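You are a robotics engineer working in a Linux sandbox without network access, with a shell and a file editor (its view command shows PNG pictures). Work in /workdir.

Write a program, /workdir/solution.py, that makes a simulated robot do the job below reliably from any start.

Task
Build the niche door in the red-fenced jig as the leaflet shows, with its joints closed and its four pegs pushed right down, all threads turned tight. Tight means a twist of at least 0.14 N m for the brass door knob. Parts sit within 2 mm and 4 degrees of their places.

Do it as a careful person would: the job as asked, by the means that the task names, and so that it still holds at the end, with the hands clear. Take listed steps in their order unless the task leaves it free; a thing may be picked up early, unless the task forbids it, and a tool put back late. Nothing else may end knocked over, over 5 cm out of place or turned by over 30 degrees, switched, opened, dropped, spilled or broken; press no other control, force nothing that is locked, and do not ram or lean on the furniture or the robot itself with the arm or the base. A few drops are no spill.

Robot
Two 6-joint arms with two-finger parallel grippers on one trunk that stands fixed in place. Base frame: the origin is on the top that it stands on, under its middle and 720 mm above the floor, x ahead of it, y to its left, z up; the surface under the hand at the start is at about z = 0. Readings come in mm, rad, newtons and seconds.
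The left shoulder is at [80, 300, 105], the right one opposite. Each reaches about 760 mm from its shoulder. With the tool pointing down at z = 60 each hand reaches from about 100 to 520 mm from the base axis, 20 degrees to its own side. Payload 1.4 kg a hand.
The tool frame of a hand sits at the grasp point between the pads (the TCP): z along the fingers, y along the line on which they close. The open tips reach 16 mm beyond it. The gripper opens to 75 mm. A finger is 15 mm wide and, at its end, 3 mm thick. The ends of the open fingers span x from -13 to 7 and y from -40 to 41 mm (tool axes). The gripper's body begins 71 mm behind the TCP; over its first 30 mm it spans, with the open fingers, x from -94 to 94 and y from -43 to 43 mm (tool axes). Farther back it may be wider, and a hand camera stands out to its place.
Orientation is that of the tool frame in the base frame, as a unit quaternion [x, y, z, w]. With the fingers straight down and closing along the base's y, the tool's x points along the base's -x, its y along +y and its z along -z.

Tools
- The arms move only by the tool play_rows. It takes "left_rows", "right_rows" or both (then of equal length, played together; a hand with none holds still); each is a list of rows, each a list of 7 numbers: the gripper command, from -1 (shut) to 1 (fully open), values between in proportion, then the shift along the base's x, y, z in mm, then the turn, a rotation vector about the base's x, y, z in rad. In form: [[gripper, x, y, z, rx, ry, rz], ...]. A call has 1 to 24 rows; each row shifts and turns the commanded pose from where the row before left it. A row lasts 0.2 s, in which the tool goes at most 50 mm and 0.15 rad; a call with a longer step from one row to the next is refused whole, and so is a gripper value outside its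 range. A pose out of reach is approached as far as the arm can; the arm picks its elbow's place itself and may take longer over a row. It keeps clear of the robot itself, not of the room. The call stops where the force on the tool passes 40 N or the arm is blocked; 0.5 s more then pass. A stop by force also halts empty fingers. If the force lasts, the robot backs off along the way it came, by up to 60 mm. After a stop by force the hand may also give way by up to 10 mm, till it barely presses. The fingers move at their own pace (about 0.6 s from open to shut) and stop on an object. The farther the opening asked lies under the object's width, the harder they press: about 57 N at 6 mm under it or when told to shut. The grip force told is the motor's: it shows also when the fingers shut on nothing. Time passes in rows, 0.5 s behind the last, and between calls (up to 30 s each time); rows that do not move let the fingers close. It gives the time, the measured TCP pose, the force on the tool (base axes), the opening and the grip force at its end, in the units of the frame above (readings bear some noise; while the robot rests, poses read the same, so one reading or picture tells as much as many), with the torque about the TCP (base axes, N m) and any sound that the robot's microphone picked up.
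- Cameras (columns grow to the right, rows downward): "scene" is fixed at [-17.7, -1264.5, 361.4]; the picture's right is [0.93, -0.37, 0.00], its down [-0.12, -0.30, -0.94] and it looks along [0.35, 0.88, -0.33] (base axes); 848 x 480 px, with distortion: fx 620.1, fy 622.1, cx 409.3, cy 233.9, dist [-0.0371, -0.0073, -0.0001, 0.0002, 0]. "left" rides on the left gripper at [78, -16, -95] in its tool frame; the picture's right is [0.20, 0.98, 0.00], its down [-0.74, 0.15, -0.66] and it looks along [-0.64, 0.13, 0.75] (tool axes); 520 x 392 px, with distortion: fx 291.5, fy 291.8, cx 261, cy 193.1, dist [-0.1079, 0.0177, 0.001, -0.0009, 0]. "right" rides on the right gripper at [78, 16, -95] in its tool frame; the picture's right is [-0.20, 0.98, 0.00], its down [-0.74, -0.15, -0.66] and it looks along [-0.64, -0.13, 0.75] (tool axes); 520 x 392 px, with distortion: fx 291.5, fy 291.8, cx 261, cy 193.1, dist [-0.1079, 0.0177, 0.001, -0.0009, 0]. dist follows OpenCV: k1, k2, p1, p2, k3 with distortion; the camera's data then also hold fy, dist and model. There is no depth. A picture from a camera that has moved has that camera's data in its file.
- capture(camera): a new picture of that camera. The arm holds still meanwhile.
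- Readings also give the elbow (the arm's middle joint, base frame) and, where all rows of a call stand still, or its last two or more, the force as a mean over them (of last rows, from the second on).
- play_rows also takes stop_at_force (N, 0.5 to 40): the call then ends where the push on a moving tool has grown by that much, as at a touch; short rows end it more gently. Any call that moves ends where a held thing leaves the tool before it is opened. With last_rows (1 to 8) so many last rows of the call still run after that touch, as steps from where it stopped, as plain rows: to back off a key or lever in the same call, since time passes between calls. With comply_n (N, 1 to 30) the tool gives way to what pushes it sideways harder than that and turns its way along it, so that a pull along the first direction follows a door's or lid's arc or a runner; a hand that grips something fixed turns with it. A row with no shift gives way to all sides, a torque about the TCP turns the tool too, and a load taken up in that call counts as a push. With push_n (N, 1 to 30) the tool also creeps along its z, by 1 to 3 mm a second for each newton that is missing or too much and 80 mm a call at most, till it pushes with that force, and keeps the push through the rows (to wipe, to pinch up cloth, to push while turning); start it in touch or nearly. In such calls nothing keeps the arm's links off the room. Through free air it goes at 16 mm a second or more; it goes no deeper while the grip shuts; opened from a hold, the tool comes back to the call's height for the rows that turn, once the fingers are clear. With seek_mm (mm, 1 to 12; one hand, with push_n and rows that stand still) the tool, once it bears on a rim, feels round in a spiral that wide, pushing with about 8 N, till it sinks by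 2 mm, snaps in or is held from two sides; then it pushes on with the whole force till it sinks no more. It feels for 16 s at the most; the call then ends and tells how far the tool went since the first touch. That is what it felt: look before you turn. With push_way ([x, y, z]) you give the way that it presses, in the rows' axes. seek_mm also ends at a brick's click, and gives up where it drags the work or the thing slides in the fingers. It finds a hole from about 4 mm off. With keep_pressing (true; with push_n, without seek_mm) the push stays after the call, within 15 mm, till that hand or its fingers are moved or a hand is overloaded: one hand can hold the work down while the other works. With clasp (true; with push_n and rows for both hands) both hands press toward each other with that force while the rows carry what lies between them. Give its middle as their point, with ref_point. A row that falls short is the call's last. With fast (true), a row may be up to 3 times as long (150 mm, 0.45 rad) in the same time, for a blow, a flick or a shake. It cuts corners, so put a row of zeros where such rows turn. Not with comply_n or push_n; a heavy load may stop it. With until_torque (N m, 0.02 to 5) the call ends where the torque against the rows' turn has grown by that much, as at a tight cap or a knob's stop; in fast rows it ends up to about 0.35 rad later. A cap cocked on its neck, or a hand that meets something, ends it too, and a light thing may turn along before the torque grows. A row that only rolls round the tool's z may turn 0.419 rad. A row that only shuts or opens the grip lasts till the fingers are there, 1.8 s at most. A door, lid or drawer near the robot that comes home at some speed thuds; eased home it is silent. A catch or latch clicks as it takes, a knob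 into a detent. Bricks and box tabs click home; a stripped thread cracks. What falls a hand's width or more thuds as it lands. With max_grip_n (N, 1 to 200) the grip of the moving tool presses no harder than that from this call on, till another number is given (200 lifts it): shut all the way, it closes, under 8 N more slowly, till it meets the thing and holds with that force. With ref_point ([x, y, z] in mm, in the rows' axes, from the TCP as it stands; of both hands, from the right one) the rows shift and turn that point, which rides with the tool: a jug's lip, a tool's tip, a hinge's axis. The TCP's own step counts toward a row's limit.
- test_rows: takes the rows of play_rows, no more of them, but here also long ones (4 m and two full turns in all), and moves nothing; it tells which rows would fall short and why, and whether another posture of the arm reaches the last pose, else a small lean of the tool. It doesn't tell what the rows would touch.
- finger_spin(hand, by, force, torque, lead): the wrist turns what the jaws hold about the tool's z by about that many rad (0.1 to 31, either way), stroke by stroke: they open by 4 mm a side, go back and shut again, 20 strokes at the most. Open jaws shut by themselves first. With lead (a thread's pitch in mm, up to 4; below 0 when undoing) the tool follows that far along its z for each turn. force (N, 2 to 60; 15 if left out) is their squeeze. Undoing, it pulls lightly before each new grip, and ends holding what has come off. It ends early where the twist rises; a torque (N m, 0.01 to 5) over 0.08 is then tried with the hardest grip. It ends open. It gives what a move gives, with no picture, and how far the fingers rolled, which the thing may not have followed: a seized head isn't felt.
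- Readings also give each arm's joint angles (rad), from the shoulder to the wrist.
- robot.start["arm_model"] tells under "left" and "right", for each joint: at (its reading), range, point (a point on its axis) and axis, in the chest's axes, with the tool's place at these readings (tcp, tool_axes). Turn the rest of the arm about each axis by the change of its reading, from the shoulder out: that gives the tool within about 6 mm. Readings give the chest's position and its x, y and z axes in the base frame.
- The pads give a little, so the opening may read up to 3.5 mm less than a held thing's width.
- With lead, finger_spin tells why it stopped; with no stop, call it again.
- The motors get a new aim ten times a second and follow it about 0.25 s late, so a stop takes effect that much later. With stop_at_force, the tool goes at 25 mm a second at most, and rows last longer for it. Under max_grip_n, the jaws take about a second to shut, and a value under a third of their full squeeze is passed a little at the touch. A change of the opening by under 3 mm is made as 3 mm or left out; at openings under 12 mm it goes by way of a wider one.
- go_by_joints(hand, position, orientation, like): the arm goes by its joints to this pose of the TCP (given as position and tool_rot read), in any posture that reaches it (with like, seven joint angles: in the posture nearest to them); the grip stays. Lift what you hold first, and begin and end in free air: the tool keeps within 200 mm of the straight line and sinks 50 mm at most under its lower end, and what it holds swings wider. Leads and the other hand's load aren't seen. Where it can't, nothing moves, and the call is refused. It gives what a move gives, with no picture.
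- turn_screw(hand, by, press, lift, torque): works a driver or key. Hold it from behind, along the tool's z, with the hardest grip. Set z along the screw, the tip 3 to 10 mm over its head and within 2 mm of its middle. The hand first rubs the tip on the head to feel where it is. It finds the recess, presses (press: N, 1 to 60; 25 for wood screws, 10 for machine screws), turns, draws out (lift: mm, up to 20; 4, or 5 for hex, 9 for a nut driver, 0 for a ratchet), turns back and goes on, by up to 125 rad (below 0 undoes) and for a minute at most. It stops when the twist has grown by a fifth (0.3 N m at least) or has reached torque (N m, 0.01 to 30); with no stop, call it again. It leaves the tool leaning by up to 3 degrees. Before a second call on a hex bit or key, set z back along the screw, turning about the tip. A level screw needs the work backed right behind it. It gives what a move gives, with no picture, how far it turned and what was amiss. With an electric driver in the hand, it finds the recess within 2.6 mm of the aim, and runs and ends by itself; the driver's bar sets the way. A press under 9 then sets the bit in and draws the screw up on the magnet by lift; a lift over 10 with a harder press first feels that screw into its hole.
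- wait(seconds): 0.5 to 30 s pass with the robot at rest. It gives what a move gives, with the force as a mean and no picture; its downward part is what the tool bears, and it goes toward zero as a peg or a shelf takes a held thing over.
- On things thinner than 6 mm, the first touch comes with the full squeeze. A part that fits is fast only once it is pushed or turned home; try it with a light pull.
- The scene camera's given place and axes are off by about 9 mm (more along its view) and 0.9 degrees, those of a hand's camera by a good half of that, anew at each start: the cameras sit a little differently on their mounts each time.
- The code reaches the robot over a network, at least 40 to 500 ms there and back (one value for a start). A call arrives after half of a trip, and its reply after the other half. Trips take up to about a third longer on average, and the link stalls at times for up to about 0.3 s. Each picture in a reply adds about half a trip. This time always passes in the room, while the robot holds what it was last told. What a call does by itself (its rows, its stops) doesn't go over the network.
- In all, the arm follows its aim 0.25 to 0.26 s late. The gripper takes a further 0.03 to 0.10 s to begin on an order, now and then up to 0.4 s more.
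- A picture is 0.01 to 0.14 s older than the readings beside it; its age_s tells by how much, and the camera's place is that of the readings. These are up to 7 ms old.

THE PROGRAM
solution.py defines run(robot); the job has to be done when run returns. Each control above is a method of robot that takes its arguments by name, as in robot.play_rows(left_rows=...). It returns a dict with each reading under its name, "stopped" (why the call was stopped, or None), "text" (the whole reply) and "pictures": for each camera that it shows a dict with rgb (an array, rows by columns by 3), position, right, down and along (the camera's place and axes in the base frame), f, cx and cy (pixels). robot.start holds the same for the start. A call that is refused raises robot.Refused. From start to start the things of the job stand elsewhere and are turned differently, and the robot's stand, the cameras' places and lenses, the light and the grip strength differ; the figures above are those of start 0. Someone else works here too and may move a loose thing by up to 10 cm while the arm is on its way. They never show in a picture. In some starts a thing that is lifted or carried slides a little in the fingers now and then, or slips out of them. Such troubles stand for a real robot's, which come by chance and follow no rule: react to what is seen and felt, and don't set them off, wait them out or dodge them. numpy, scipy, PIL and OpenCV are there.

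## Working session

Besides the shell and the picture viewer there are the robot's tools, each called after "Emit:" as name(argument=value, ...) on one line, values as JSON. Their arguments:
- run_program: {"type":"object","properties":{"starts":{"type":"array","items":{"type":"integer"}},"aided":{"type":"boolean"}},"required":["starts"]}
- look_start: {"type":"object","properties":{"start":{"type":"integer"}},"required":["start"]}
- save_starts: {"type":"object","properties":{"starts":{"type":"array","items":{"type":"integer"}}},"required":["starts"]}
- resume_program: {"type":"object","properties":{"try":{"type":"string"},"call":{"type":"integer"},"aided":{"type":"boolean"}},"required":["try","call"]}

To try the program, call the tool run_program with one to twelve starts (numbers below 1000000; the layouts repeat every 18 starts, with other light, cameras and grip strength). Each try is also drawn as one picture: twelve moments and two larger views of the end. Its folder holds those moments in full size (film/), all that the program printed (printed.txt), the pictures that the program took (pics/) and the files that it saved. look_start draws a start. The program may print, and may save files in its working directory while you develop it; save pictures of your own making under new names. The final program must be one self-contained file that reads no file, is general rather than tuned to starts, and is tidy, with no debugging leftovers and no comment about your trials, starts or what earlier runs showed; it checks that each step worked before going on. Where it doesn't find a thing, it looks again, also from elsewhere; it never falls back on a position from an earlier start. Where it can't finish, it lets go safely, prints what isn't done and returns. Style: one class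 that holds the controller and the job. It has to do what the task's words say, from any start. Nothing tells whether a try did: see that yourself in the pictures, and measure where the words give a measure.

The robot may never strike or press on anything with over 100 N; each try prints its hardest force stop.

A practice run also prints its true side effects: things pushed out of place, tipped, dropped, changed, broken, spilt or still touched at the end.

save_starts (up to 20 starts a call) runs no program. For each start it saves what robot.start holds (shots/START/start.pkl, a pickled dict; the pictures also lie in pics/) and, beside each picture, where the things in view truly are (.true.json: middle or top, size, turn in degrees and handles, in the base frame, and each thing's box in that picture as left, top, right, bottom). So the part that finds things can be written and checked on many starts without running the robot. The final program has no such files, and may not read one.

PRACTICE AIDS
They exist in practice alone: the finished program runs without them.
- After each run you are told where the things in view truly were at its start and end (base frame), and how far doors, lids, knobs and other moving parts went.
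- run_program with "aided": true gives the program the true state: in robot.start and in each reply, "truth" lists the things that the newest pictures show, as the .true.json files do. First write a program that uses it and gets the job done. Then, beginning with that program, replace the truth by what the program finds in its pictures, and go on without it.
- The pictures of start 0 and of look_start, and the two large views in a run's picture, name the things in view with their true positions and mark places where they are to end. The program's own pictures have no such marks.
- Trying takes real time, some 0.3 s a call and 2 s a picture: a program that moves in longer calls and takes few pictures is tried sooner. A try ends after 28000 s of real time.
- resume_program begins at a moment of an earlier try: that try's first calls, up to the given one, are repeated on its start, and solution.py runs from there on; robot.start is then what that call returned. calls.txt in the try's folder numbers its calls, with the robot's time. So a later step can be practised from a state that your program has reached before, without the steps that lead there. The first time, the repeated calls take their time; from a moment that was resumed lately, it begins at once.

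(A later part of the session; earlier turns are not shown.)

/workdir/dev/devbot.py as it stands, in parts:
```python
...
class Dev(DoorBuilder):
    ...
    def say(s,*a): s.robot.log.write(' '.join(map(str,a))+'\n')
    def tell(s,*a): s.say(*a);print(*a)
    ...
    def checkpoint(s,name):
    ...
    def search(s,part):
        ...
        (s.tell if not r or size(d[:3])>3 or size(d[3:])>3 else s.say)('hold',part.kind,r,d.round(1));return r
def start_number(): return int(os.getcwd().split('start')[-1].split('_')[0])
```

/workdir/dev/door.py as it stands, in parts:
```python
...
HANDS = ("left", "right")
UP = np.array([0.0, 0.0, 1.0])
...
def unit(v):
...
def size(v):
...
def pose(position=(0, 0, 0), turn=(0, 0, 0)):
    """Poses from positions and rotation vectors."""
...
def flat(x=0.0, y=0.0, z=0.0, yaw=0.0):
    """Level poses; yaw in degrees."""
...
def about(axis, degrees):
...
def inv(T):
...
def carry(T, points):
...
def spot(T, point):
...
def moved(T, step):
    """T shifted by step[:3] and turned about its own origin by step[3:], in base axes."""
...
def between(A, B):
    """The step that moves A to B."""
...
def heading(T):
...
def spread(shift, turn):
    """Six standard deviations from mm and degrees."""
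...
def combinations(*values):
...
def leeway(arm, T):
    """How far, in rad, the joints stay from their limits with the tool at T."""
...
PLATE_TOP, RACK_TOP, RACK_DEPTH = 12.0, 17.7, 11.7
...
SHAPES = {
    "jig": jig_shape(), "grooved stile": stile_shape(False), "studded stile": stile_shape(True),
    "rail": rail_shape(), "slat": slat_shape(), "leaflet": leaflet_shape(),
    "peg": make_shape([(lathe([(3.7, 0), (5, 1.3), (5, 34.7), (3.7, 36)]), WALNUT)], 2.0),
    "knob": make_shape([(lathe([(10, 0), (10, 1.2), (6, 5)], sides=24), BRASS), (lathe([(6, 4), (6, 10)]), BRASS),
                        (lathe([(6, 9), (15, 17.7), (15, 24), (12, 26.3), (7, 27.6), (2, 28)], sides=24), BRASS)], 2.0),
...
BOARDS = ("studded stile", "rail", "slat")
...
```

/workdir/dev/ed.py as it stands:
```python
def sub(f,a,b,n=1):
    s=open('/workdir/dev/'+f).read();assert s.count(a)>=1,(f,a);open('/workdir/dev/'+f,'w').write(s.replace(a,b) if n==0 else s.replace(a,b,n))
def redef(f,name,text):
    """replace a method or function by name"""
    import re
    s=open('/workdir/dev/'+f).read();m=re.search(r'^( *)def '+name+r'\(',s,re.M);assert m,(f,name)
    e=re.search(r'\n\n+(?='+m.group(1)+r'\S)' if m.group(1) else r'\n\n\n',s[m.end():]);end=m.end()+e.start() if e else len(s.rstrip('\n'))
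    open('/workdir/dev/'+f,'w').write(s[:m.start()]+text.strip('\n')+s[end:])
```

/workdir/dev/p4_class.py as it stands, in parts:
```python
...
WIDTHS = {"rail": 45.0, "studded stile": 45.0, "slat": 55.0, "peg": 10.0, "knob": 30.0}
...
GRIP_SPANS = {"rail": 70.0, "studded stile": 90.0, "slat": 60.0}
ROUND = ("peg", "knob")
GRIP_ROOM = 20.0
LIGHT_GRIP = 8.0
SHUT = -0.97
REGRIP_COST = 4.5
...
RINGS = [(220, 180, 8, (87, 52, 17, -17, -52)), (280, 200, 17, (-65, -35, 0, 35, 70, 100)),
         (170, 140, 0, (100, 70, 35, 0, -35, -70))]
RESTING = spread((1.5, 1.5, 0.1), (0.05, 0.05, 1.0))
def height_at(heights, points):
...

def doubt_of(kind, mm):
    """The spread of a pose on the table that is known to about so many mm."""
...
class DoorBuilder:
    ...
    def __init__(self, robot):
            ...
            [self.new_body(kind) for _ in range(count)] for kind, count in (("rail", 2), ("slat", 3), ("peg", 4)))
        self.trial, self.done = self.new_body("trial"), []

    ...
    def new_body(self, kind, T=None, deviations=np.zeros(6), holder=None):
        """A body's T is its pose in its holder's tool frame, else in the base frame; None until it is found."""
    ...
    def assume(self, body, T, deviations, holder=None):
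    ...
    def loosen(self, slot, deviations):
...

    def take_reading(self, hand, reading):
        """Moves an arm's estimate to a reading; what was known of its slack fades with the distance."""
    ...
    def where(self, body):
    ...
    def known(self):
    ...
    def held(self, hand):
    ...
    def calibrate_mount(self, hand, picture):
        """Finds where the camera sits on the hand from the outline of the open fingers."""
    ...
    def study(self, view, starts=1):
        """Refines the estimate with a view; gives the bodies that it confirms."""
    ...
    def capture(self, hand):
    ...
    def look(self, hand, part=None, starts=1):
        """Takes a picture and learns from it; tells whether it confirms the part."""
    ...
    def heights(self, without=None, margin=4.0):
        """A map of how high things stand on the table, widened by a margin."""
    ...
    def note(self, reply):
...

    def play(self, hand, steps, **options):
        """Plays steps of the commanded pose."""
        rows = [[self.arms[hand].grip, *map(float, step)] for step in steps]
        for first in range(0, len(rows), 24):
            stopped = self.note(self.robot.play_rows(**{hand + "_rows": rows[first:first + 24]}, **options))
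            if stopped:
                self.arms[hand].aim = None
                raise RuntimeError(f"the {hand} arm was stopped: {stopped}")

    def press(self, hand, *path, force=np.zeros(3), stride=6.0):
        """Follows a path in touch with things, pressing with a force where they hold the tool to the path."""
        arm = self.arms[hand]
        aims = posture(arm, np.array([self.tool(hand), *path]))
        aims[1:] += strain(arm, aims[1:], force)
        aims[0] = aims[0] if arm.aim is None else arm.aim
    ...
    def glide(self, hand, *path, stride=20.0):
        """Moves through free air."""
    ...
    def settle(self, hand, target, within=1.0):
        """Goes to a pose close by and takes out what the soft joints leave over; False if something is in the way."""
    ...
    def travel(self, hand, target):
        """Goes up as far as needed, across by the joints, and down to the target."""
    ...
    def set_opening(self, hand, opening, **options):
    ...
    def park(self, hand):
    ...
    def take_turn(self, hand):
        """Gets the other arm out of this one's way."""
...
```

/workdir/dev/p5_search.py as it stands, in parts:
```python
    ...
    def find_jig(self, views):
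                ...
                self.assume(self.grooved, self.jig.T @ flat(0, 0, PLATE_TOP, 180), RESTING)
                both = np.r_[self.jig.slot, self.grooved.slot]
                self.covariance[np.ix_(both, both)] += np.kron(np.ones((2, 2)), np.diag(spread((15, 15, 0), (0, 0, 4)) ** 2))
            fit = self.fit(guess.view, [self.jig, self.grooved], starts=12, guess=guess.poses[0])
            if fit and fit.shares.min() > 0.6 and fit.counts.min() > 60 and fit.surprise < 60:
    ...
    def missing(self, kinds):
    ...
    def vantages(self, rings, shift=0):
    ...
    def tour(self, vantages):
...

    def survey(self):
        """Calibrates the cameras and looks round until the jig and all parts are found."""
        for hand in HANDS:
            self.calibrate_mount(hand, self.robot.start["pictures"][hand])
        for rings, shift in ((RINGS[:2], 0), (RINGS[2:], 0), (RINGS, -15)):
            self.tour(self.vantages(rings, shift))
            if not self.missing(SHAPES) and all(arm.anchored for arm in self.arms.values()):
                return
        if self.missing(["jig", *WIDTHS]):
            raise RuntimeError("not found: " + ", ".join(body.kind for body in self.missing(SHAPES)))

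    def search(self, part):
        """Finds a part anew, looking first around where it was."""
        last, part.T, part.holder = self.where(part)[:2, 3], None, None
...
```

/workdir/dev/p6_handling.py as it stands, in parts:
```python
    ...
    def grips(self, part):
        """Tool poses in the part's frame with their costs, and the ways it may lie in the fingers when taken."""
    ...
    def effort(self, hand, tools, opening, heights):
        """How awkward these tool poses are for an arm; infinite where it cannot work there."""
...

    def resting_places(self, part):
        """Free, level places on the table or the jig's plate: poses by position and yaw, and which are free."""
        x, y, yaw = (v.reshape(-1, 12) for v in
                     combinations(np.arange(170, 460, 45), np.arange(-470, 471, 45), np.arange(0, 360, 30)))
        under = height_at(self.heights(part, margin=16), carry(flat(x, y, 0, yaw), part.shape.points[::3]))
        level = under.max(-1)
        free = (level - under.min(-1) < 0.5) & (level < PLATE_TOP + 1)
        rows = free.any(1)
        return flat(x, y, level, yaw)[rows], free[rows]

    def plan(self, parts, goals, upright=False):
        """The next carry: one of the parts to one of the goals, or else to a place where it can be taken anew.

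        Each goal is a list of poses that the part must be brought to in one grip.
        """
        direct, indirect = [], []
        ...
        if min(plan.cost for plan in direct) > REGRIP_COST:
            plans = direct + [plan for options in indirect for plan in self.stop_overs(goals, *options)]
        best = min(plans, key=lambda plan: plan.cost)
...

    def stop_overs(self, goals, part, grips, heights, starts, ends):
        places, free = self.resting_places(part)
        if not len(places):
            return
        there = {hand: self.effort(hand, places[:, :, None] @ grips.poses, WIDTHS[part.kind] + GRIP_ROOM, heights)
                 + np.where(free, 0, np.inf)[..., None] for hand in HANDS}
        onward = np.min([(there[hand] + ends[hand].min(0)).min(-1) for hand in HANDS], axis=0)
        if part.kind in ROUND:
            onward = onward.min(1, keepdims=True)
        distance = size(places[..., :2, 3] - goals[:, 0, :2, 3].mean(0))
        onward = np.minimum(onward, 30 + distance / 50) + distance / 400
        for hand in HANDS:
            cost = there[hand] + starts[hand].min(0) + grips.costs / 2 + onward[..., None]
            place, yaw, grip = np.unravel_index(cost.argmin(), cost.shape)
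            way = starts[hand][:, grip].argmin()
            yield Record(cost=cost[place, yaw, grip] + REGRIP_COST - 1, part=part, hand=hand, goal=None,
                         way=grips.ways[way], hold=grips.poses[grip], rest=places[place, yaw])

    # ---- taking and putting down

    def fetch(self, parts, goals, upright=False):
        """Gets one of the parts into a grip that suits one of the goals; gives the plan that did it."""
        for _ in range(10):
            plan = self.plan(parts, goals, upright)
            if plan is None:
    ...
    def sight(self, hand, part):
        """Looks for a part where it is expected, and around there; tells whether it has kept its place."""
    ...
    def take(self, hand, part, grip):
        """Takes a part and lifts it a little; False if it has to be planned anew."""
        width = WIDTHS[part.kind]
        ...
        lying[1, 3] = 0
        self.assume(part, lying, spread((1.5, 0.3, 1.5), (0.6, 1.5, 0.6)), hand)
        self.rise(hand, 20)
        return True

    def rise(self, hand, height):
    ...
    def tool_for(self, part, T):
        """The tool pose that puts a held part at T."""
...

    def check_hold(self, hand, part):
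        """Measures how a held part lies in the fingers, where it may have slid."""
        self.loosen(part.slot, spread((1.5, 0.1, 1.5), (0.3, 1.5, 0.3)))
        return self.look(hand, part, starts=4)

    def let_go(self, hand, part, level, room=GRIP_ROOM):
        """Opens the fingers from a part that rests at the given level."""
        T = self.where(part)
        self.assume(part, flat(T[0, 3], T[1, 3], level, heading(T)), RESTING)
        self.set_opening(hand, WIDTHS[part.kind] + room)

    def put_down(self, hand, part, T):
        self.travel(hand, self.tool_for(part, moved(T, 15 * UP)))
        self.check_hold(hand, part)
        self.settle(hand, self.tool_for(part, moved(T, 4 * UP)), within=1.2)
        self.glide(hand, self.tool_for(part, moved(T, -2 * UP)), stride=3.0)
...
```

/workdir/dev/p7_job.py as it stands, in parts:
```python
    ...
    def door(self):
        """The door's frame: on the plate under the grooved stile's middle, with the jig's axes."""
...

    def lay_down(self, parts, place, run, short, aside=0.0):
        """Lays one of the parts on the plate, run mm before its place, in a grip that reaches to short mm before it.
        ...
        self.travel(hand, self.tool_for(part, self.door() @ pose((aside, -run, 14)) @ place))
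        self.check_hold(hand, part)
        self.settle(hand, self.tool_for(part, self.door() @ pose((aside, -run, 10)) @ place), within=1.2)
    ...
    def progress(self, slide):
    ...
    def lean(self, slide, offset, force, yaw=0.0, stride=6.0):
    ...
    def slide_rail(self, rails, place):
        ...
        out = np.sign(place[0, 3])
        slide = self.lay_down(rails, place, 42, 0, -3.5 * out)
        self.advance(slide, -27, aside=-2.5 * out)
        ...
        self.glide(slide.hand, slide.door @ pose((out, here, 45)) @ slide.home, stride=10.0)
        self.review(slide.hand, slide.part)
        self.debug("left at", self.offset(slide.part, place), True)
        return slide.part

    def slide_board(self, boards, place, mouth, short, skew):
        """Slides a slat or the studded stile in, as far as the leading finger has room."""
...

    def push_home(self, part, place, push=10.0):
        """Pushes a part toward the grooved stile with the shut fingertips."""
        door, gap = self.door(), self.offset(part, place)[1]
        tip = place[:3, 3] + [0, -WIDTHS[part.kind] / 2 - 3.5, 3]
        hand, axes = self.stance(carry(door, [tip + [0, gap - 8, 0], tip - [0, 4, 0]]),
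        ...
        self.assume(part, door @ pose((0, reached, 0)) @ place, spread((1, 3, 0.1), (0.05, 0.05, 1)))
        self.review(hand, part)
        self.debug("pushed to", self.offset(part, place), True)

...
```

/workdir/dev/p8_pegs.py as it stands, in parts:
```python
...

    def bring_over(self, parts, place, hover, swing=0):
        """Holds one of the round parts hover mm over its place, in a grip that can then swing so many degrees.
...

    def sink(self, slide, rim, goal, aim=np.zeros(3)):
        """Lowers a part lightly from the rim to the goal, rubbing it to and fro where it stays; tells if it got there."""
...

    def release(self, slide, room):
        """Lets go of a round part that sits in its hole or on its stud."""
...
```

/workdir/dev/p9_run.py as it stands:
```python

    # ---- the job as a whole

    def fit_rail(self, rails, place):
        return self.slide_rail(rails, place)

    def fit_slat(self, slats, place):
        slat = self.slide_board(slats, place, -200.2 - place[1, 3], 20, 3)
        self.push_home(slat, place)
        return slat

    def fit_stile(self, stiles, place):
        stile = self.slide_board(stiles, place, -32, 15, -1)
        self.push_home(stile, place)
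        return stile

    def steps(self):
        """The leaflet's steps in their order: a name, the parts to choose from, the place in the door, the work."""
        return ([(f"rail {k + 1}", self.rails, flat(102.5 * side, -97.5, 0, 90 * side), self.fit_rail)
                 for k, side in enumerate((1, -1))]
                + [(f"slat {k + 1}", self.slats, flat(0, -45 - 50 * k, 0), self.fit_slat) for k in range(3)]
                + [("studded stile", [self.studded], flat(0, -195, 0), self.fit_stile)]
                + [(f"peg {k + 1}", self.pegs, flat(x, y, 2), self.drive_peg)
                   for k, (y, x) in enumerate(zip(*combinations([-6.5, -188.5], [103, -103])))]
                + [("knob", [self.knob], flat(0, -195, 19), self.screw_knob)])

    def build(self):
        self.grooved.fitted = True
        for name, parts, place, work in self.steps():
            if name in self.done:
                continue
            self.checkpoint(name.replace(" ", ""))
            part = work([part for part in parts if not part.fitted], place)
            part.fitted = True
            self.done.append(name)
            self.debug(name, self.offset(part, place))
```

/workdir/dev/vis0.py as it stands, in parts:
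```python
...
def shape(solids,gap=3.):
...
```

```bash
cd /workdir/dev; python - <<'E'
from ed import *
# ---- class
redef('p4_class.py','play','''
    def play(self, hand, steps, **options):
        """Plays steps of the commanded pose."""
        rows = [[self.arms[hand].grip, *map(float, step)] for step in steps]
        for first in range(0, len(rows), 24):
            stopped = self.note(self.robot.play_rows(**{hand + "_rows": rows[first:first + 24]}, **options))
            if stopped or self.dropped(hand):
                self.arms[hand].aim = None
                raise RuntimeError(f"the {hand} arm was stopped: {stopped or 'it lost its load'}")

    def dropped(self, hand):
        load = self.held(hand)
        return load is not None and self.arms[hand].opening < WIDTHS[load.kind] - 6
''')
sub('p4_class.py','''    def take_reading(self''','''    def loosen_together(self, bodies, deviations):
        slots = np.concatenate([body.slot for body in bodies])
        self.covariance[np.ix_(slots, slots)] += np.kron(np.ones((len(bodies),) * 2), np.diag(deviations ** 2))

    def take_reading(self''')
sub('p5_search.py','''                both = np.r_[self.jig.slot, self.grooved.slot]
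                self.covariance[np.ix_(both, both)] += np.kron(np.ones((2, 2)), np.diag(spread((15, 15, 0), (0, 0, 4)) ** 2))
''','''                self.loosen_together([self.jig, self.grooved], spread((15, 15, 0), (0, 0, 4)))
''')
redef('p5_search.py','survey','''
    def survey(self):
        """Calibrates the cameras and looks round until the jig and all parts are found."""
        for hand in HANDS:
            self.calibrate_mount(hand, self.robot.start["pictures"][hand])
        for rings, shift in ((RINGS[:2], 0), (RINGS[2:], 0), (RINGS, -15)):
            self.tour(self.vantages(rings, shift))
            if not self.missing(SHAPES) and all(arm.anchored for arm in self.arms.values()):
                break
        if self.missing(["jig", *WIDTHS]):
            raise RuntimeError("not found: " + ", ".join(body.kind for body in self.missing(SHAPES)))
        self.table_span = [extreme(body.T[1, 3] for body in self.known()) for extreme in (min, max)]
''')
sub('p4_class.py','self.trial, self.done = self.new_body("trial"), []','self.trial, self.table_span, self.done = self.new_body("trial"), None, []')
# ---- handling
sub('p6_handling.py','''            poses = np.vstack([poses, inv(LYING) @ grip_poses(11, np.array([180, 0]), np.array([40, -40]), 0.8)])
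            offset, pitch = np.r_[offset, 0, 0], np.r_[pitch, -50, 50]
''','''            lying = grip_poses([11, 11, 0, 0, 0], [180, 0, 0, 0, 0], np.array([40, -40, 0, 15, 30]), 0.8)
            poses = np.vstack([poses, inv(LYING) @ lying])
            offset, pitch = np.r_[offset, np.zeros(5)], np.r_[pitch, -50, 50, 90, 105, 120]
''')
redef('p6_handling.py','resting_places','''
    def resting_places(self, part):
        """Level places on the table or the jig's plate: poses by position and yaw, and which of them are free."""
        low, high = np.clip(self.table_span, -470, 470)
        x, y, yaw = (v.reshape(-1, 12) for v in
                     combinations(np.arange(170, 460, 45), np.arange(low, high, 45), np.arange(0, 360, 30)))
        places = flat(x, y, 0, yaw)
        if part.kind == "peg":
            places = np.vstack([places, places @ LYING])
        under = height_at(self.heights(part, margin=16), carry(places, part.shape.points[::3]))
        level = under.max(-1)
        places[..., 2, 3] += level
        free = (level - under.min(-1) < 0.5) & (level < PLATE_TOP + 1)
        return places[free.any(1)], free[free.any(1)]
''')
redef('p6_handling.py','stop_overs','''
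    def stop_overs(self, goals, part, grips, heights, starts, ends):
        """For each hand, the best carry to a resting place: one that allows the last carry, or else lies nearer."""
        places, free = self.resting_places(part)
        if not len(places) or not any(np.isfinite(end.min()) for end in ends.values()):
            return
        there = {hand: self.effort(hand, places[:, :, None] @ grips.poses, WIDTHS[part.kind] + GRIP_ROOM, heights)
                 + np.where(free, 0, np.inf)[..., None] for hand in HANDS}
        onward = np.min([(there[hand] + ends[hand].min(0)).min(-1) for hand in HANDS], axis=0)
        if part.kind in ROUND:
            standing = places[..., 2, 2] > 0.5
            slanted = np.min([there[hand][..., np.abs(grips.pitch) == 50].min(-1, initial=np.inf) for hand in HANDS], axis=0)
            onward = np.where(standing, onward.min(1, keepdims=True), np.minimum(onward, slanted + 2 * REGRIP_COST))
        goal = goals[:, 0, :2, 3].mean(0)
        distance = size(places[..., :2, 3] - goal)
        nearer = np.where(distance < size(part.T[:2, 3] - goal) - 60, 30 + distance / 50, np.inf)
        onward = np.minimum(onward, nearer) + distance / 400
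        for hand in HANDS:
            cost = there[hand] + starts[hand].min(0) + np.minimum(grips.costs, 2.5) / 2 + onward[..., None]
            place, yaw, grip = np.unravel_index(cost.argmin(), cost.shape)
            way = starts[hand][:, grip].argmin()
            yield Record(cost=cost[place, yaw, grip] + REGRIP_COST - 1, part=part, hand=hand, goal=None,
                         way=grips.ways[way], hold=grips.poses[grip], rest=places[place, yaw])
''')
redef('p6_handling.py','fetch','''
    def fetch(self, parts, goals, upright=False, lift=20):
        """Gets one of the parts into a grip that suits one of the goals; gives the plan that did it."""
        for _ in range(12):
            plan = self.plan(parts, goals, upright)
            if plan is None and lift and parts[0].kind in BOARDS:
                self.drag(parts)
                continue
            if plan is None or plan.rest is not None and not lift:
                break
            if plan.part.kind in ROUND:
                plan.part.T, plan.way = plan.part.T @ plan.way, np.eye(4)
            if self.take(plan.hand, plan.part, plan.way @ plan.hold):
                self.rise(plan.hand, lift)
                if plan.rest is None:
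                    return plan
                self.put_down(plan.hand, plan.part, plan.rest)
        raise RuntimeError(f"no {parts[0].kind} could be taken")

    def drag(self, parts):
        """Draws a board that no grip suits toward an arm and into the open, with the shut fingertips on its top."""
        options = []
        steps = carry(flat(yaw=np.arange(0, 360, 30)), [(55, 0, 0)])[:, 0]
        for part in parts:
            outline = carry(part.T, part.shape.points[::3])
            swept = outline + steps[:, None, None] * np.array([0.3, 0.6, 1.1])[:, None, None]
            blocked = (height_at(self.heights(part, margin=2), swept) > part.T[2, 3] + 1).any((1, 2))
            crowded = (height_at(self.heights(part, margin=26), outline + steps[:, None]) > part.T[2, 3] + 1).mean(1)
            for along in np.array([-1.1, -0.25, 0.25, 1.1]) * GRIP_SPANS[part.kind]:
                tip = spot(part.T, (along, -6, part.shape.solids[0].corners[:, 2].max()))
                for hand, arm in self.arms.items():
                    out = tip - arm.base
                    pitch = np.arange(0, 48, 6)
                    tools = pose(tip) @ grip_poses(0, np.degrees(np.arctan2(out[1], out[0])), pitch, 0)
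                    cost = self.effort(hand, tools, 0, self.heights(part)) + pitch / 30
                    gain = 10 * crowded + np.abs(size(out + steps) - 350) / 40 + np.where(blocked, np.inf, 0)
                    options.append((cost.min() + gain.min() + abs(along) / 50, part, hand, tools[cost.argmin()], steps[gain.argmin()]))
        cost, part, hand, tool, step = min(options, key=lambda option: option[0])
        if not np.isfinite(cost):
            raise RuntimeError(f"no {part.kind} can be reached")
        self.take_turn(hand)
        self.arms[hand].grip = SHUT
        self.travel(hand, moved(tool, 25 * UP))
        tool = inv(part.T) @ tool
        if self.sight(hand, part):
            tool = part.T @ tool
            self.settle(hand, moved(tool, 4 * UP), within=2.0)
            for share in np.linspace(0, 1, 5):
                self.press(hand, moved(tool, share * step), force=-4 * UP + 2 * share * unit(step), stride=4.0)
            went = between(tool, self.tool(hand))[:3] * [1, 1, 0]
            self.press(hand, self.tool(hand))
            self.rise(hand, 50)
            lever = tool[:3, 3] - part.T[:3, 3]
            turn = np.cross(lever, went)[2] / (lever[:2] @ lever[:2] + GRIP_SPANS[part.kind] ** 2 / 2)
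            self.assume(part, moved(part.T, np.r_[went - np.cross(turn * UP, lever), turn * UP]), spread((8, 8, 0.1), (0.05, 0.05, 6)))
            self.debug("dragged", np.r_[went, 0, 0, turn])
            self.sight(hand, part)
''')
sub('p6_handling.py','''        """Takes a part and lifts it a little; False if it has to be planned anew."""''','''        """Grips a part; False if that has to be planned anew."""''')
sub('p6_handling.py','''(0.6, 1.5, 0.6)), hand)
        self.rise(hand, 20)
        return True''','''(0.6, 1.5, 0.6)), hand)
        return True''')
redef('p6_handling.py','check_hold','''
    def check_hold(self, hand, part):
        """Measures how a held part lies in the fingers, where it may have slid; tells whether it shows."""
        view = self.capture(hand)
        for scale, starts in ((1, 4), (4, 16)):
            self.loosen(part.slot, spread((1.5 * scale, 0.1, 1.5 * scale), (0.3, 1.5 * scale, 0.3)))
            if any(body is part for body in self.study(view, starts)):
                return True
        return False
''')
redef('p6_handling.py','let_go','''
    def let_go(self, hand, part, level, room=GRIP_ROOM):
        """Opens the fingers from a part whose origin rests at the given level."""
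        T = self.where(part)
        if T[2, 2] > 0.7:
            self.assume(part, flat(T[0, 3], T[1, 3], level, heading(T)), RESTING)
        else:
            self.assume(part, flat(T[0, 3], T[1, 3], level, heading(T @ about(1, -90))) @ about(1, 90), doubt_of("peg", 4))
        self.set_opening(hand, WIDTHS[part.kind] + room)
''')
open('p6_handling.py','a').write('''

    def set_aside(self, hand, part):
        """Puts a held part down at a free place close by."""
        places, free = self.resting_places(part)
        places = places[free]
        cost = self.effort(hand, places @ inv(part.T), WIDTHS[part.kind] + GRIP_ROOM, self.heights())
        cost += size(places[:, :2, 3] - self.tool(hand)[:2, 3]) / 100 + 5 * (places[:, 2, 2] < 0.5)
        self.put_down(hand, part, places[cost.argmin()])
''')
# ---- boards
redef('p7_job.py','review','''
    def begun(self, parts, place):
        """The part, if any, that lies at a place or on its way into it."""
        for part in parts:
            miss = self.offset(part, place)
            if part.kind in ROUND:
                if size(miss[:2]) < 5 and miss[2] < (13 if part.kind == "peg" else 9) and self.where(part)[2, 2] > 0.9:
                    return part
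            elif abs(miss[0]) < 15 and mouth_of(part, place) - 8 < miss[1] < 8 and abs(miss[2]) < 4 and abs(miss[5]) < 0.35:
                return part
        return None

    def review(self, hand, part):
        """Looks at the door after it was touched, which may have shifted its parts; tells whether the part shows."""
        touched = [body for body in self.known() if (body.fitted or body is part) and not body.holder]
        self.loosen_together(touched, spread((0.5, 1.5, 0), 0))
        for body in touched:
            self.loosen(body.slot, spread((0.5, 1, 0), (0, 0, 0.4)))
        return self.look(hand, part, starts=4)
''')
sub('p4_class.py','''def doubt_of''','''def mouth_of(board, place):
    """How far from its place a board first meets what it slides into."""
    return -200.2 - place[1, 3] if board.kind == "slat" else -32.0


def doubt_of''')
redef('p7_job.py','lay_down','''
    def lay_down(self, parts, place, short, aside=0.0):
        """Lays one of the parts on the plate before its mouth, in a grip that reaches to short mm before its place.

        A part that is stuck on its way is drawn back instead. Gives the slide that starts there, with a light grip,
        so that the part lies flat.
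        """
        stuck, start = self.begun(parts, place), np.array([aside, mouth_of(parts[0], place) - 11, 0])
        goals = self.door() @ pose([[start, (0, -short, 0)]]) @ place
        plan = self.fetch([stuck], goals, lift=0) if stuck else self.fetch(parts, goals)
        hand, part = plan.hand, plan.part
        if not stuck:
            self.travel(hand, self.tool_for(part, self.door() @ pose(start + 14 * UP) @ place))
            if not self.check_hold(hand, part):
                raise RuntimeError(f"the {part.kind} does not show in the fingers")
            self.settle(hand, self.tool_for(part, self.door() @ pose(start + 10 * UP) @ place), within=1.2)
            self.look(hand)
        slide = Record(hand=hand, part=part, door=self.door(), home=place @ inv(part.T), place=place)
        if stuck:
            for y in np.linspace(self.progress(slide)[1], start[1], 6)[1:]:
                self.lean(slide, (0, y, 0), (0, -1.5, -1))
        else:
            self.settle(hand, slide.door @ pose(start + 3 * UP) @ slide.home)
        self.lean(slide, start, (0, 0, -2))
        self.play(hand, np.zeros((1, 6)), max_grip_n=LIGHT_GRIP)
        return slide
''')
sub('p7_job.py','self.lay_down(rails, place, 42, 0, -3.5 * out)','self.lay_down(rails, place, 0, -3.5 * out)')
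redef('p7_job.py','slide_board','''
    def slide_board(self, boards, place):
        """Slides a slat or the studded stile in as far as the leading finger has room, and pushes it home."""
        short, skew = (20, 3) if boards[0].kind == "slat" else (15, -1)
        board, mouth = self.begun(boards, place), mouth_of(boards[0], place)
        if board is None or self.offset(board, place)[1] < mouth + 10:
            slide = self.lay_down(boards, place, short)
            if self.feel_in(slide, mouth, skew):
                self.advance(slide, -short)
            self.leave(slide, 7)
            self.glide(slide.hand, slide.door @ pose(self.progress(slide) * [1, 1, 0] + 35 * UP) @ slide.home, stride=10.0)
            board = slide.part
            self.confirm(slide.hand, board)
            self.debug("left at", self.offset(board, place), True)
        if self.offset(board, place)[1] >= mouth + 10:
            self.push_home(board, place)
        return board
''')
sub('p7_job.py','''        self.review(slide.hand, slide.part)
        self.debug("left at"''','''        self.confirm(slide.hand, slide.part)
        self.debug("left at"''')
sub('p7_job.py','''        self.review(hand, part)
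        self.debug("pushed to"''','''        self.confirm(hand, part)
        self.debug("pushed to"''')
sub('p7_job.py','''    def lay_down''','''    def confirm(self, hand, part):
        """Finds where a part lies that was just let go: from here, from higher up, or else by a search."""
        if not self.review(hand, part):
            self.rise(hand, 30)
            self.loosen(part.slot, spread((3, 4, 3 * (part.kind in ROUND)), (0, 0, 3)))
            if not self.look(hand, part, starts=12):
                self.search(part)

    def lay_down''')
sub('p7_job.py','def push_home(self, part, place, push=10.0):','def push_home(self, part, place, aside=0.0, push=10.0):')
sub('p7_job.py','tip = place[:3, 3] + [0, -WIDTHS','tip = place[:3, 3] + [aside, -WIDTHS')
# ---- pegs and knob
s=open('p8_pegs.py').read()
a=s.index('    def bring_over');b=s.index('    def sink');c=s.index('    def release')
s=s[:a]+'''    def enter(self, parts, place, rim, swing=0):
        """Gets one of the round parts into a hole or onto the stud, which begins rim mm over its place.

        The grip can then swing by so many degrees. Gives the slide that leads down to the place.
        """
        turns, stuck = place @ flat(yaw=np.arange(0, 360, 15)), self.begun(parts, place)
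        goals = self.door() @ np.stack([moved(turns, (rim + 7) * UP), turns @ flat(yaw=swing / 2), turns @ flat(yaw=swing)], 1)
        plan = self.fetch([stuck], goals, swing != 0, lift=0) if stuck else self.fetch(parts, goals, swing != 0)
        hand, part, place = plan.hand, plan.part, turns[plan.goal]
        if stuck:
            place = flat(*place[:3, 3], heading(inv(self.door()) @ self.where(part)))
        else:
            self.travel(hand, self.tool_for(part, self.door() @ moved(place, (rim + 19) * UP)))
            if not self.check_hold(hand, part):
                raise RuntimeError(f"the {part.kind} does not show in the fingers")
            for _ in range(2):
                self.settle(hand, self.tool_for(part, self.door() @ moved(place, (rim + 7) * UP)), within=0.7)
                self.look(hand)
            self.debug("hover", self.offset(part, place), True)
        slide = Record(hand=hand, part=part, door=self.door(), home=place @ inv(part.T), place=place)
        if not stuck and not self.sink(slide, rim, rim / 2 + 1):
            raise RuntimeError(f"the {part.kind} does not find its seat")
        return slide

'''+s[b:c]+'''    def release(self, hand, part):
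        """Lets go of a round part that sits in its hole or on the stud."""
        self.press(hand, self.tool(hand))
        T = self.where(part)
        self.assume(part, flat(*T[:3, 3], heading(T)), spread((1, 1, 1.2), 0.05))
        self.set_opening(hand, WIDTHS[part.kind] + 14)

    def drive_peg(self, pegs, place):
        slide = self.enter(pegs, place, 17)
        for push in (5, 10, 16, 22):
            self.lean(slide, self.progress(slide) * [1, 1, 0], (0, 0, -push), stride=3.0)
            if push > 5 and self.progress(slide)[2] < 0:
                break
        self.debug("depth", np.r_[self.progress(slide), 0, 0, 0], True)
        self.lean(slide, self.progress(slide), (0, 0, -1))
        self.release(slide.hand, slide.part)
        self.rise(slide.hand, 25)
        self.confirm(slide.hand, slide.part)
        return slide.part

    def swing(self, hand, T, hold, step):
        """Tool poses that turn a grip in steps about the upright axis through T, as far as the arm can."""
        tools = flat(*T[:3, 3], heading(T) + step * np.arange(25)) @ hold
        return tools[1:max(np.argmin(np.r_[leeway(self.arms[hand], tools) > 0.1, False]), 2)]

    def regrip_knob(self, hand, force):
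        knob, hold = self.knob, self.grips(self.knob).poses[0]
        self.release(hand, knob)
        back = self.swing(hand, knob.T, hold, 10)
        self.glide(hand, *back)
        knob.T = back[-1] @ inv(hold)
        if not self.review(hand, knob):
            raise RuntimeError("the knob does not show on its stud")
        self.settle(hand, knob.T @ hold)
        lying = inv(self.tool(hand)) @ knob.T
        self.set_opening(hand, 0, max_grip_n=force)
        lying[1, 3] = 0
        self.assume(knob, lying, spread(0.5, 0.3), hand)

    def turn_knob(self, hand, step, pieces, twists, limit):
        """Turns the knob clockwise until the twist is up by a limit on its usual run; tells whether it came to that."""
        path = self.swing(hand, self.where(self.knob), inv(self.knob.T), -step)
        for piece in np.array_split(path, min(pieces, len(path))):
            self.press(hand, *piece, force=-1.5 * UP)
            twists.append(self.arms[hand].torque[2])
            if twists[-1] > np.median(twists) + limit:
                return True
        return False

    def screw_knob(self, knobs, place):
        """Runs the knob down in a grip that slips before the thread could strip, then tightens it by its twist."""
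        hand, twists = self.enter(knobs, place, 11, swing=-120).hand, [0.0] * 3
        self.play(hand, np.zeros((1, 6)), max_grip_n=TURNING_GRIP)
        for _ in range(20):
            n = len(twists)
            if self.turn_knob(hand, 10, 6, twists, TIGHT / 2):
                self.say("run", np.array(twists[n:]));n = len(twists)
                self.regrip_knob(hand, 200)
                if self.turn_knob(hand, 1.2, 24, twists, TIGHT):
                    self.tell("tight", np.array(twists[n:]), "idle %.2f" % np.median(twists), "strokes", _)
                    self.release(hand, self.knob)
                    self.rise(hand, 30)
                    self.confirm(hand, self.knob)
                    return self.knob
            self.debug("stroke %s" % np.array(twists[n:]), self.offset(self.knob, place), True)
            self.regrip_knob(hand, TURNING_GRIP)
        raise RuntimeError("the knob does not tighten")
'''
open('p8_pegs.py','w').write(s)
open('p9_run.py','w').write('''
    # ---- the job as a whole

    def steps(self):
        """The leaflet's steps in their order: a name, the parts to choose from, the place in the door, the work."""
        return ([(f"rail {k + 1}", self.rails, flat(102.5 * side, -97.5, 0, 90 * side), self.slide_rail)
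                 for k, side in enumerate((1, -1))]
                + [(f"slat {k + 1}", self.slats, flat(0, -45 - 50 * k, 0), self.slide_board) for k in range(3)]
                + [("studded stile", [self.studded], flat(0, -195, 0), self.slide_board)]
                + [(f"peg {k + 1}", self.pegs, flat(x, y, 2), self.drive_peg)
                   for k, (y, x) in enumerate(zip(*combinations([-6.5, -188.5], [103, -103])))]
                + [("knob", [self.knob], flat(0, -195, 19), self.screw_knob)])

    def seated(self, part, place):
        miss = self.offset(part, place)
        if part.kind in ROUND:
            return size(miss[:2]) < 4 and miss[2] < 1.8
        return abs(miss[0]) < 2.5 and miss[1] > (-1.5 if part is self.studded else -3.5) and abs(miss[5]) < np.radians(2.5)

    def recover(self, place):
        """Frees the hands after a mishap: what they hold is left in its seat or set aside, what they lost is looked for."""
        for hand, arm in self.arms.items():
            part, arm.aim = self.held(hand), None
            if self.dropped(hand):
                self.assume(part, self.where(part), RESTING)
                self.rise(hand, 30)
                self.search(part)
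            elif part and self.begun([part], place):
                if part.kind in ROUND:
                    self.release(hand, part)
                else:
                    self.let_go(hand, part, PLATE_TOP, 7)
                self.rise(hand, 35)
            elif part:
                self.rise(hand, 25)
                self.set_aside(hand, part)

    def join(self, parts, place, work):
        """Brings one of the parts to its place, and goes at it again until the pictures show it there."""
        for _ in range(7):
            try:
                self.recover(place)
                part = work([part for part in parts if not part.fitted], place)
                self.debug(part.kind, self.offset(part, place), self.seated(part, place))
                if self.seated(part, place):
                    part.fitted = True
                    return
            except RuntimeError as trouble:
                self.tell(f"Trying again: {trouble}.")
        raise RuntimeError(f"the {parts[0].kind} does not get to its place")

    def build(self):
        self.grooved.fitted = True
        for name, parts, place, work in self.steps():
            if name in self.done:
                continue
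            self.checkpoint(name.replace(" ", ""))
            self.join(parts, place, work)
            self.done.append(name)
        self.checkpoint("end")
        self.push_home(self.studded, flat(0, -195, 0), aside=40)
        for hand in HANDS:
            self.park(hand)
''')
s=open('devbot.py').read()
s=s.replace("def start_number","""    def verdict(s):
        T=s.robot.truth;g=[t for t in T.values() if 'grooved' in t['name']]
def start_number""") if 0 else s
open('devbot.py','w').write(s)
E
./build.sh; sed -i 's/lying_fix(b,T);out/lying_fix(b,T);b.table_span=[f(p.T[1,3] for p in b.known()) for f in(min,max)];out/; s/np.arccos(-(p.part.T@p.way@p.hold)\[2,2\])/np.arccos(min(1,-(p.part.T@p.way@p.hold)[2,2]))/; s/t=six(p.part.T@p.way@p.hold);//' t14.py; python t14.py 17 0 12 2>&1 | tail -5
```

```text
0 R R R R R R R L R R32 R32R
17 R R35R R R LR R R R R LR40 RR
12 R35!6 R L L L NONE[array([355., -90., 179.])] L L L L RL
```

```bash
cd /workdir; ls; ls dev; wc -l dev/p[0-9]_*.py
```

```text
dev
out
pics
runs
shots
solution.py
start0
__pycache__
bot.py
build.sh
c1.py
c2.py
data.py
dbg.py
devbot.py
door.py
ed.py
edgestat.py
fing.pkl
fing.py
geo.py
geo2.py
geo3.py
grid.py
jigobs.pkl
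kerr.py
kin.py
layouts.py
list.py
mont.py
p1_geometry.py
p2_shapes.py
p3_vision.py
p4_class.py
p5_search.py
p6_handling.py
p7_job.py
p8_pegs.py
p9_run.py
partobs.pkl
sheet.py
show.py
stiff.py
t1.py
t10.py
t11.py
t12.py
t13.py
t14.py
t2.py
t3.py
t4.py
t5.py
t6.py
t7.py
t8.py
t9.py
vis0.py
  197 dev/p1_geometry.py
  123 dev/p2_shapes.py
  271 dev/p3_vision.py
  312 dev/p4_class.py
  149 dev/p5_search.py
  238 dev/p6_handling.py
  188 dev/p7_job.py
  116 dev/p8_pegs.py
   63 dev/p9_run.py
 1657 total
```

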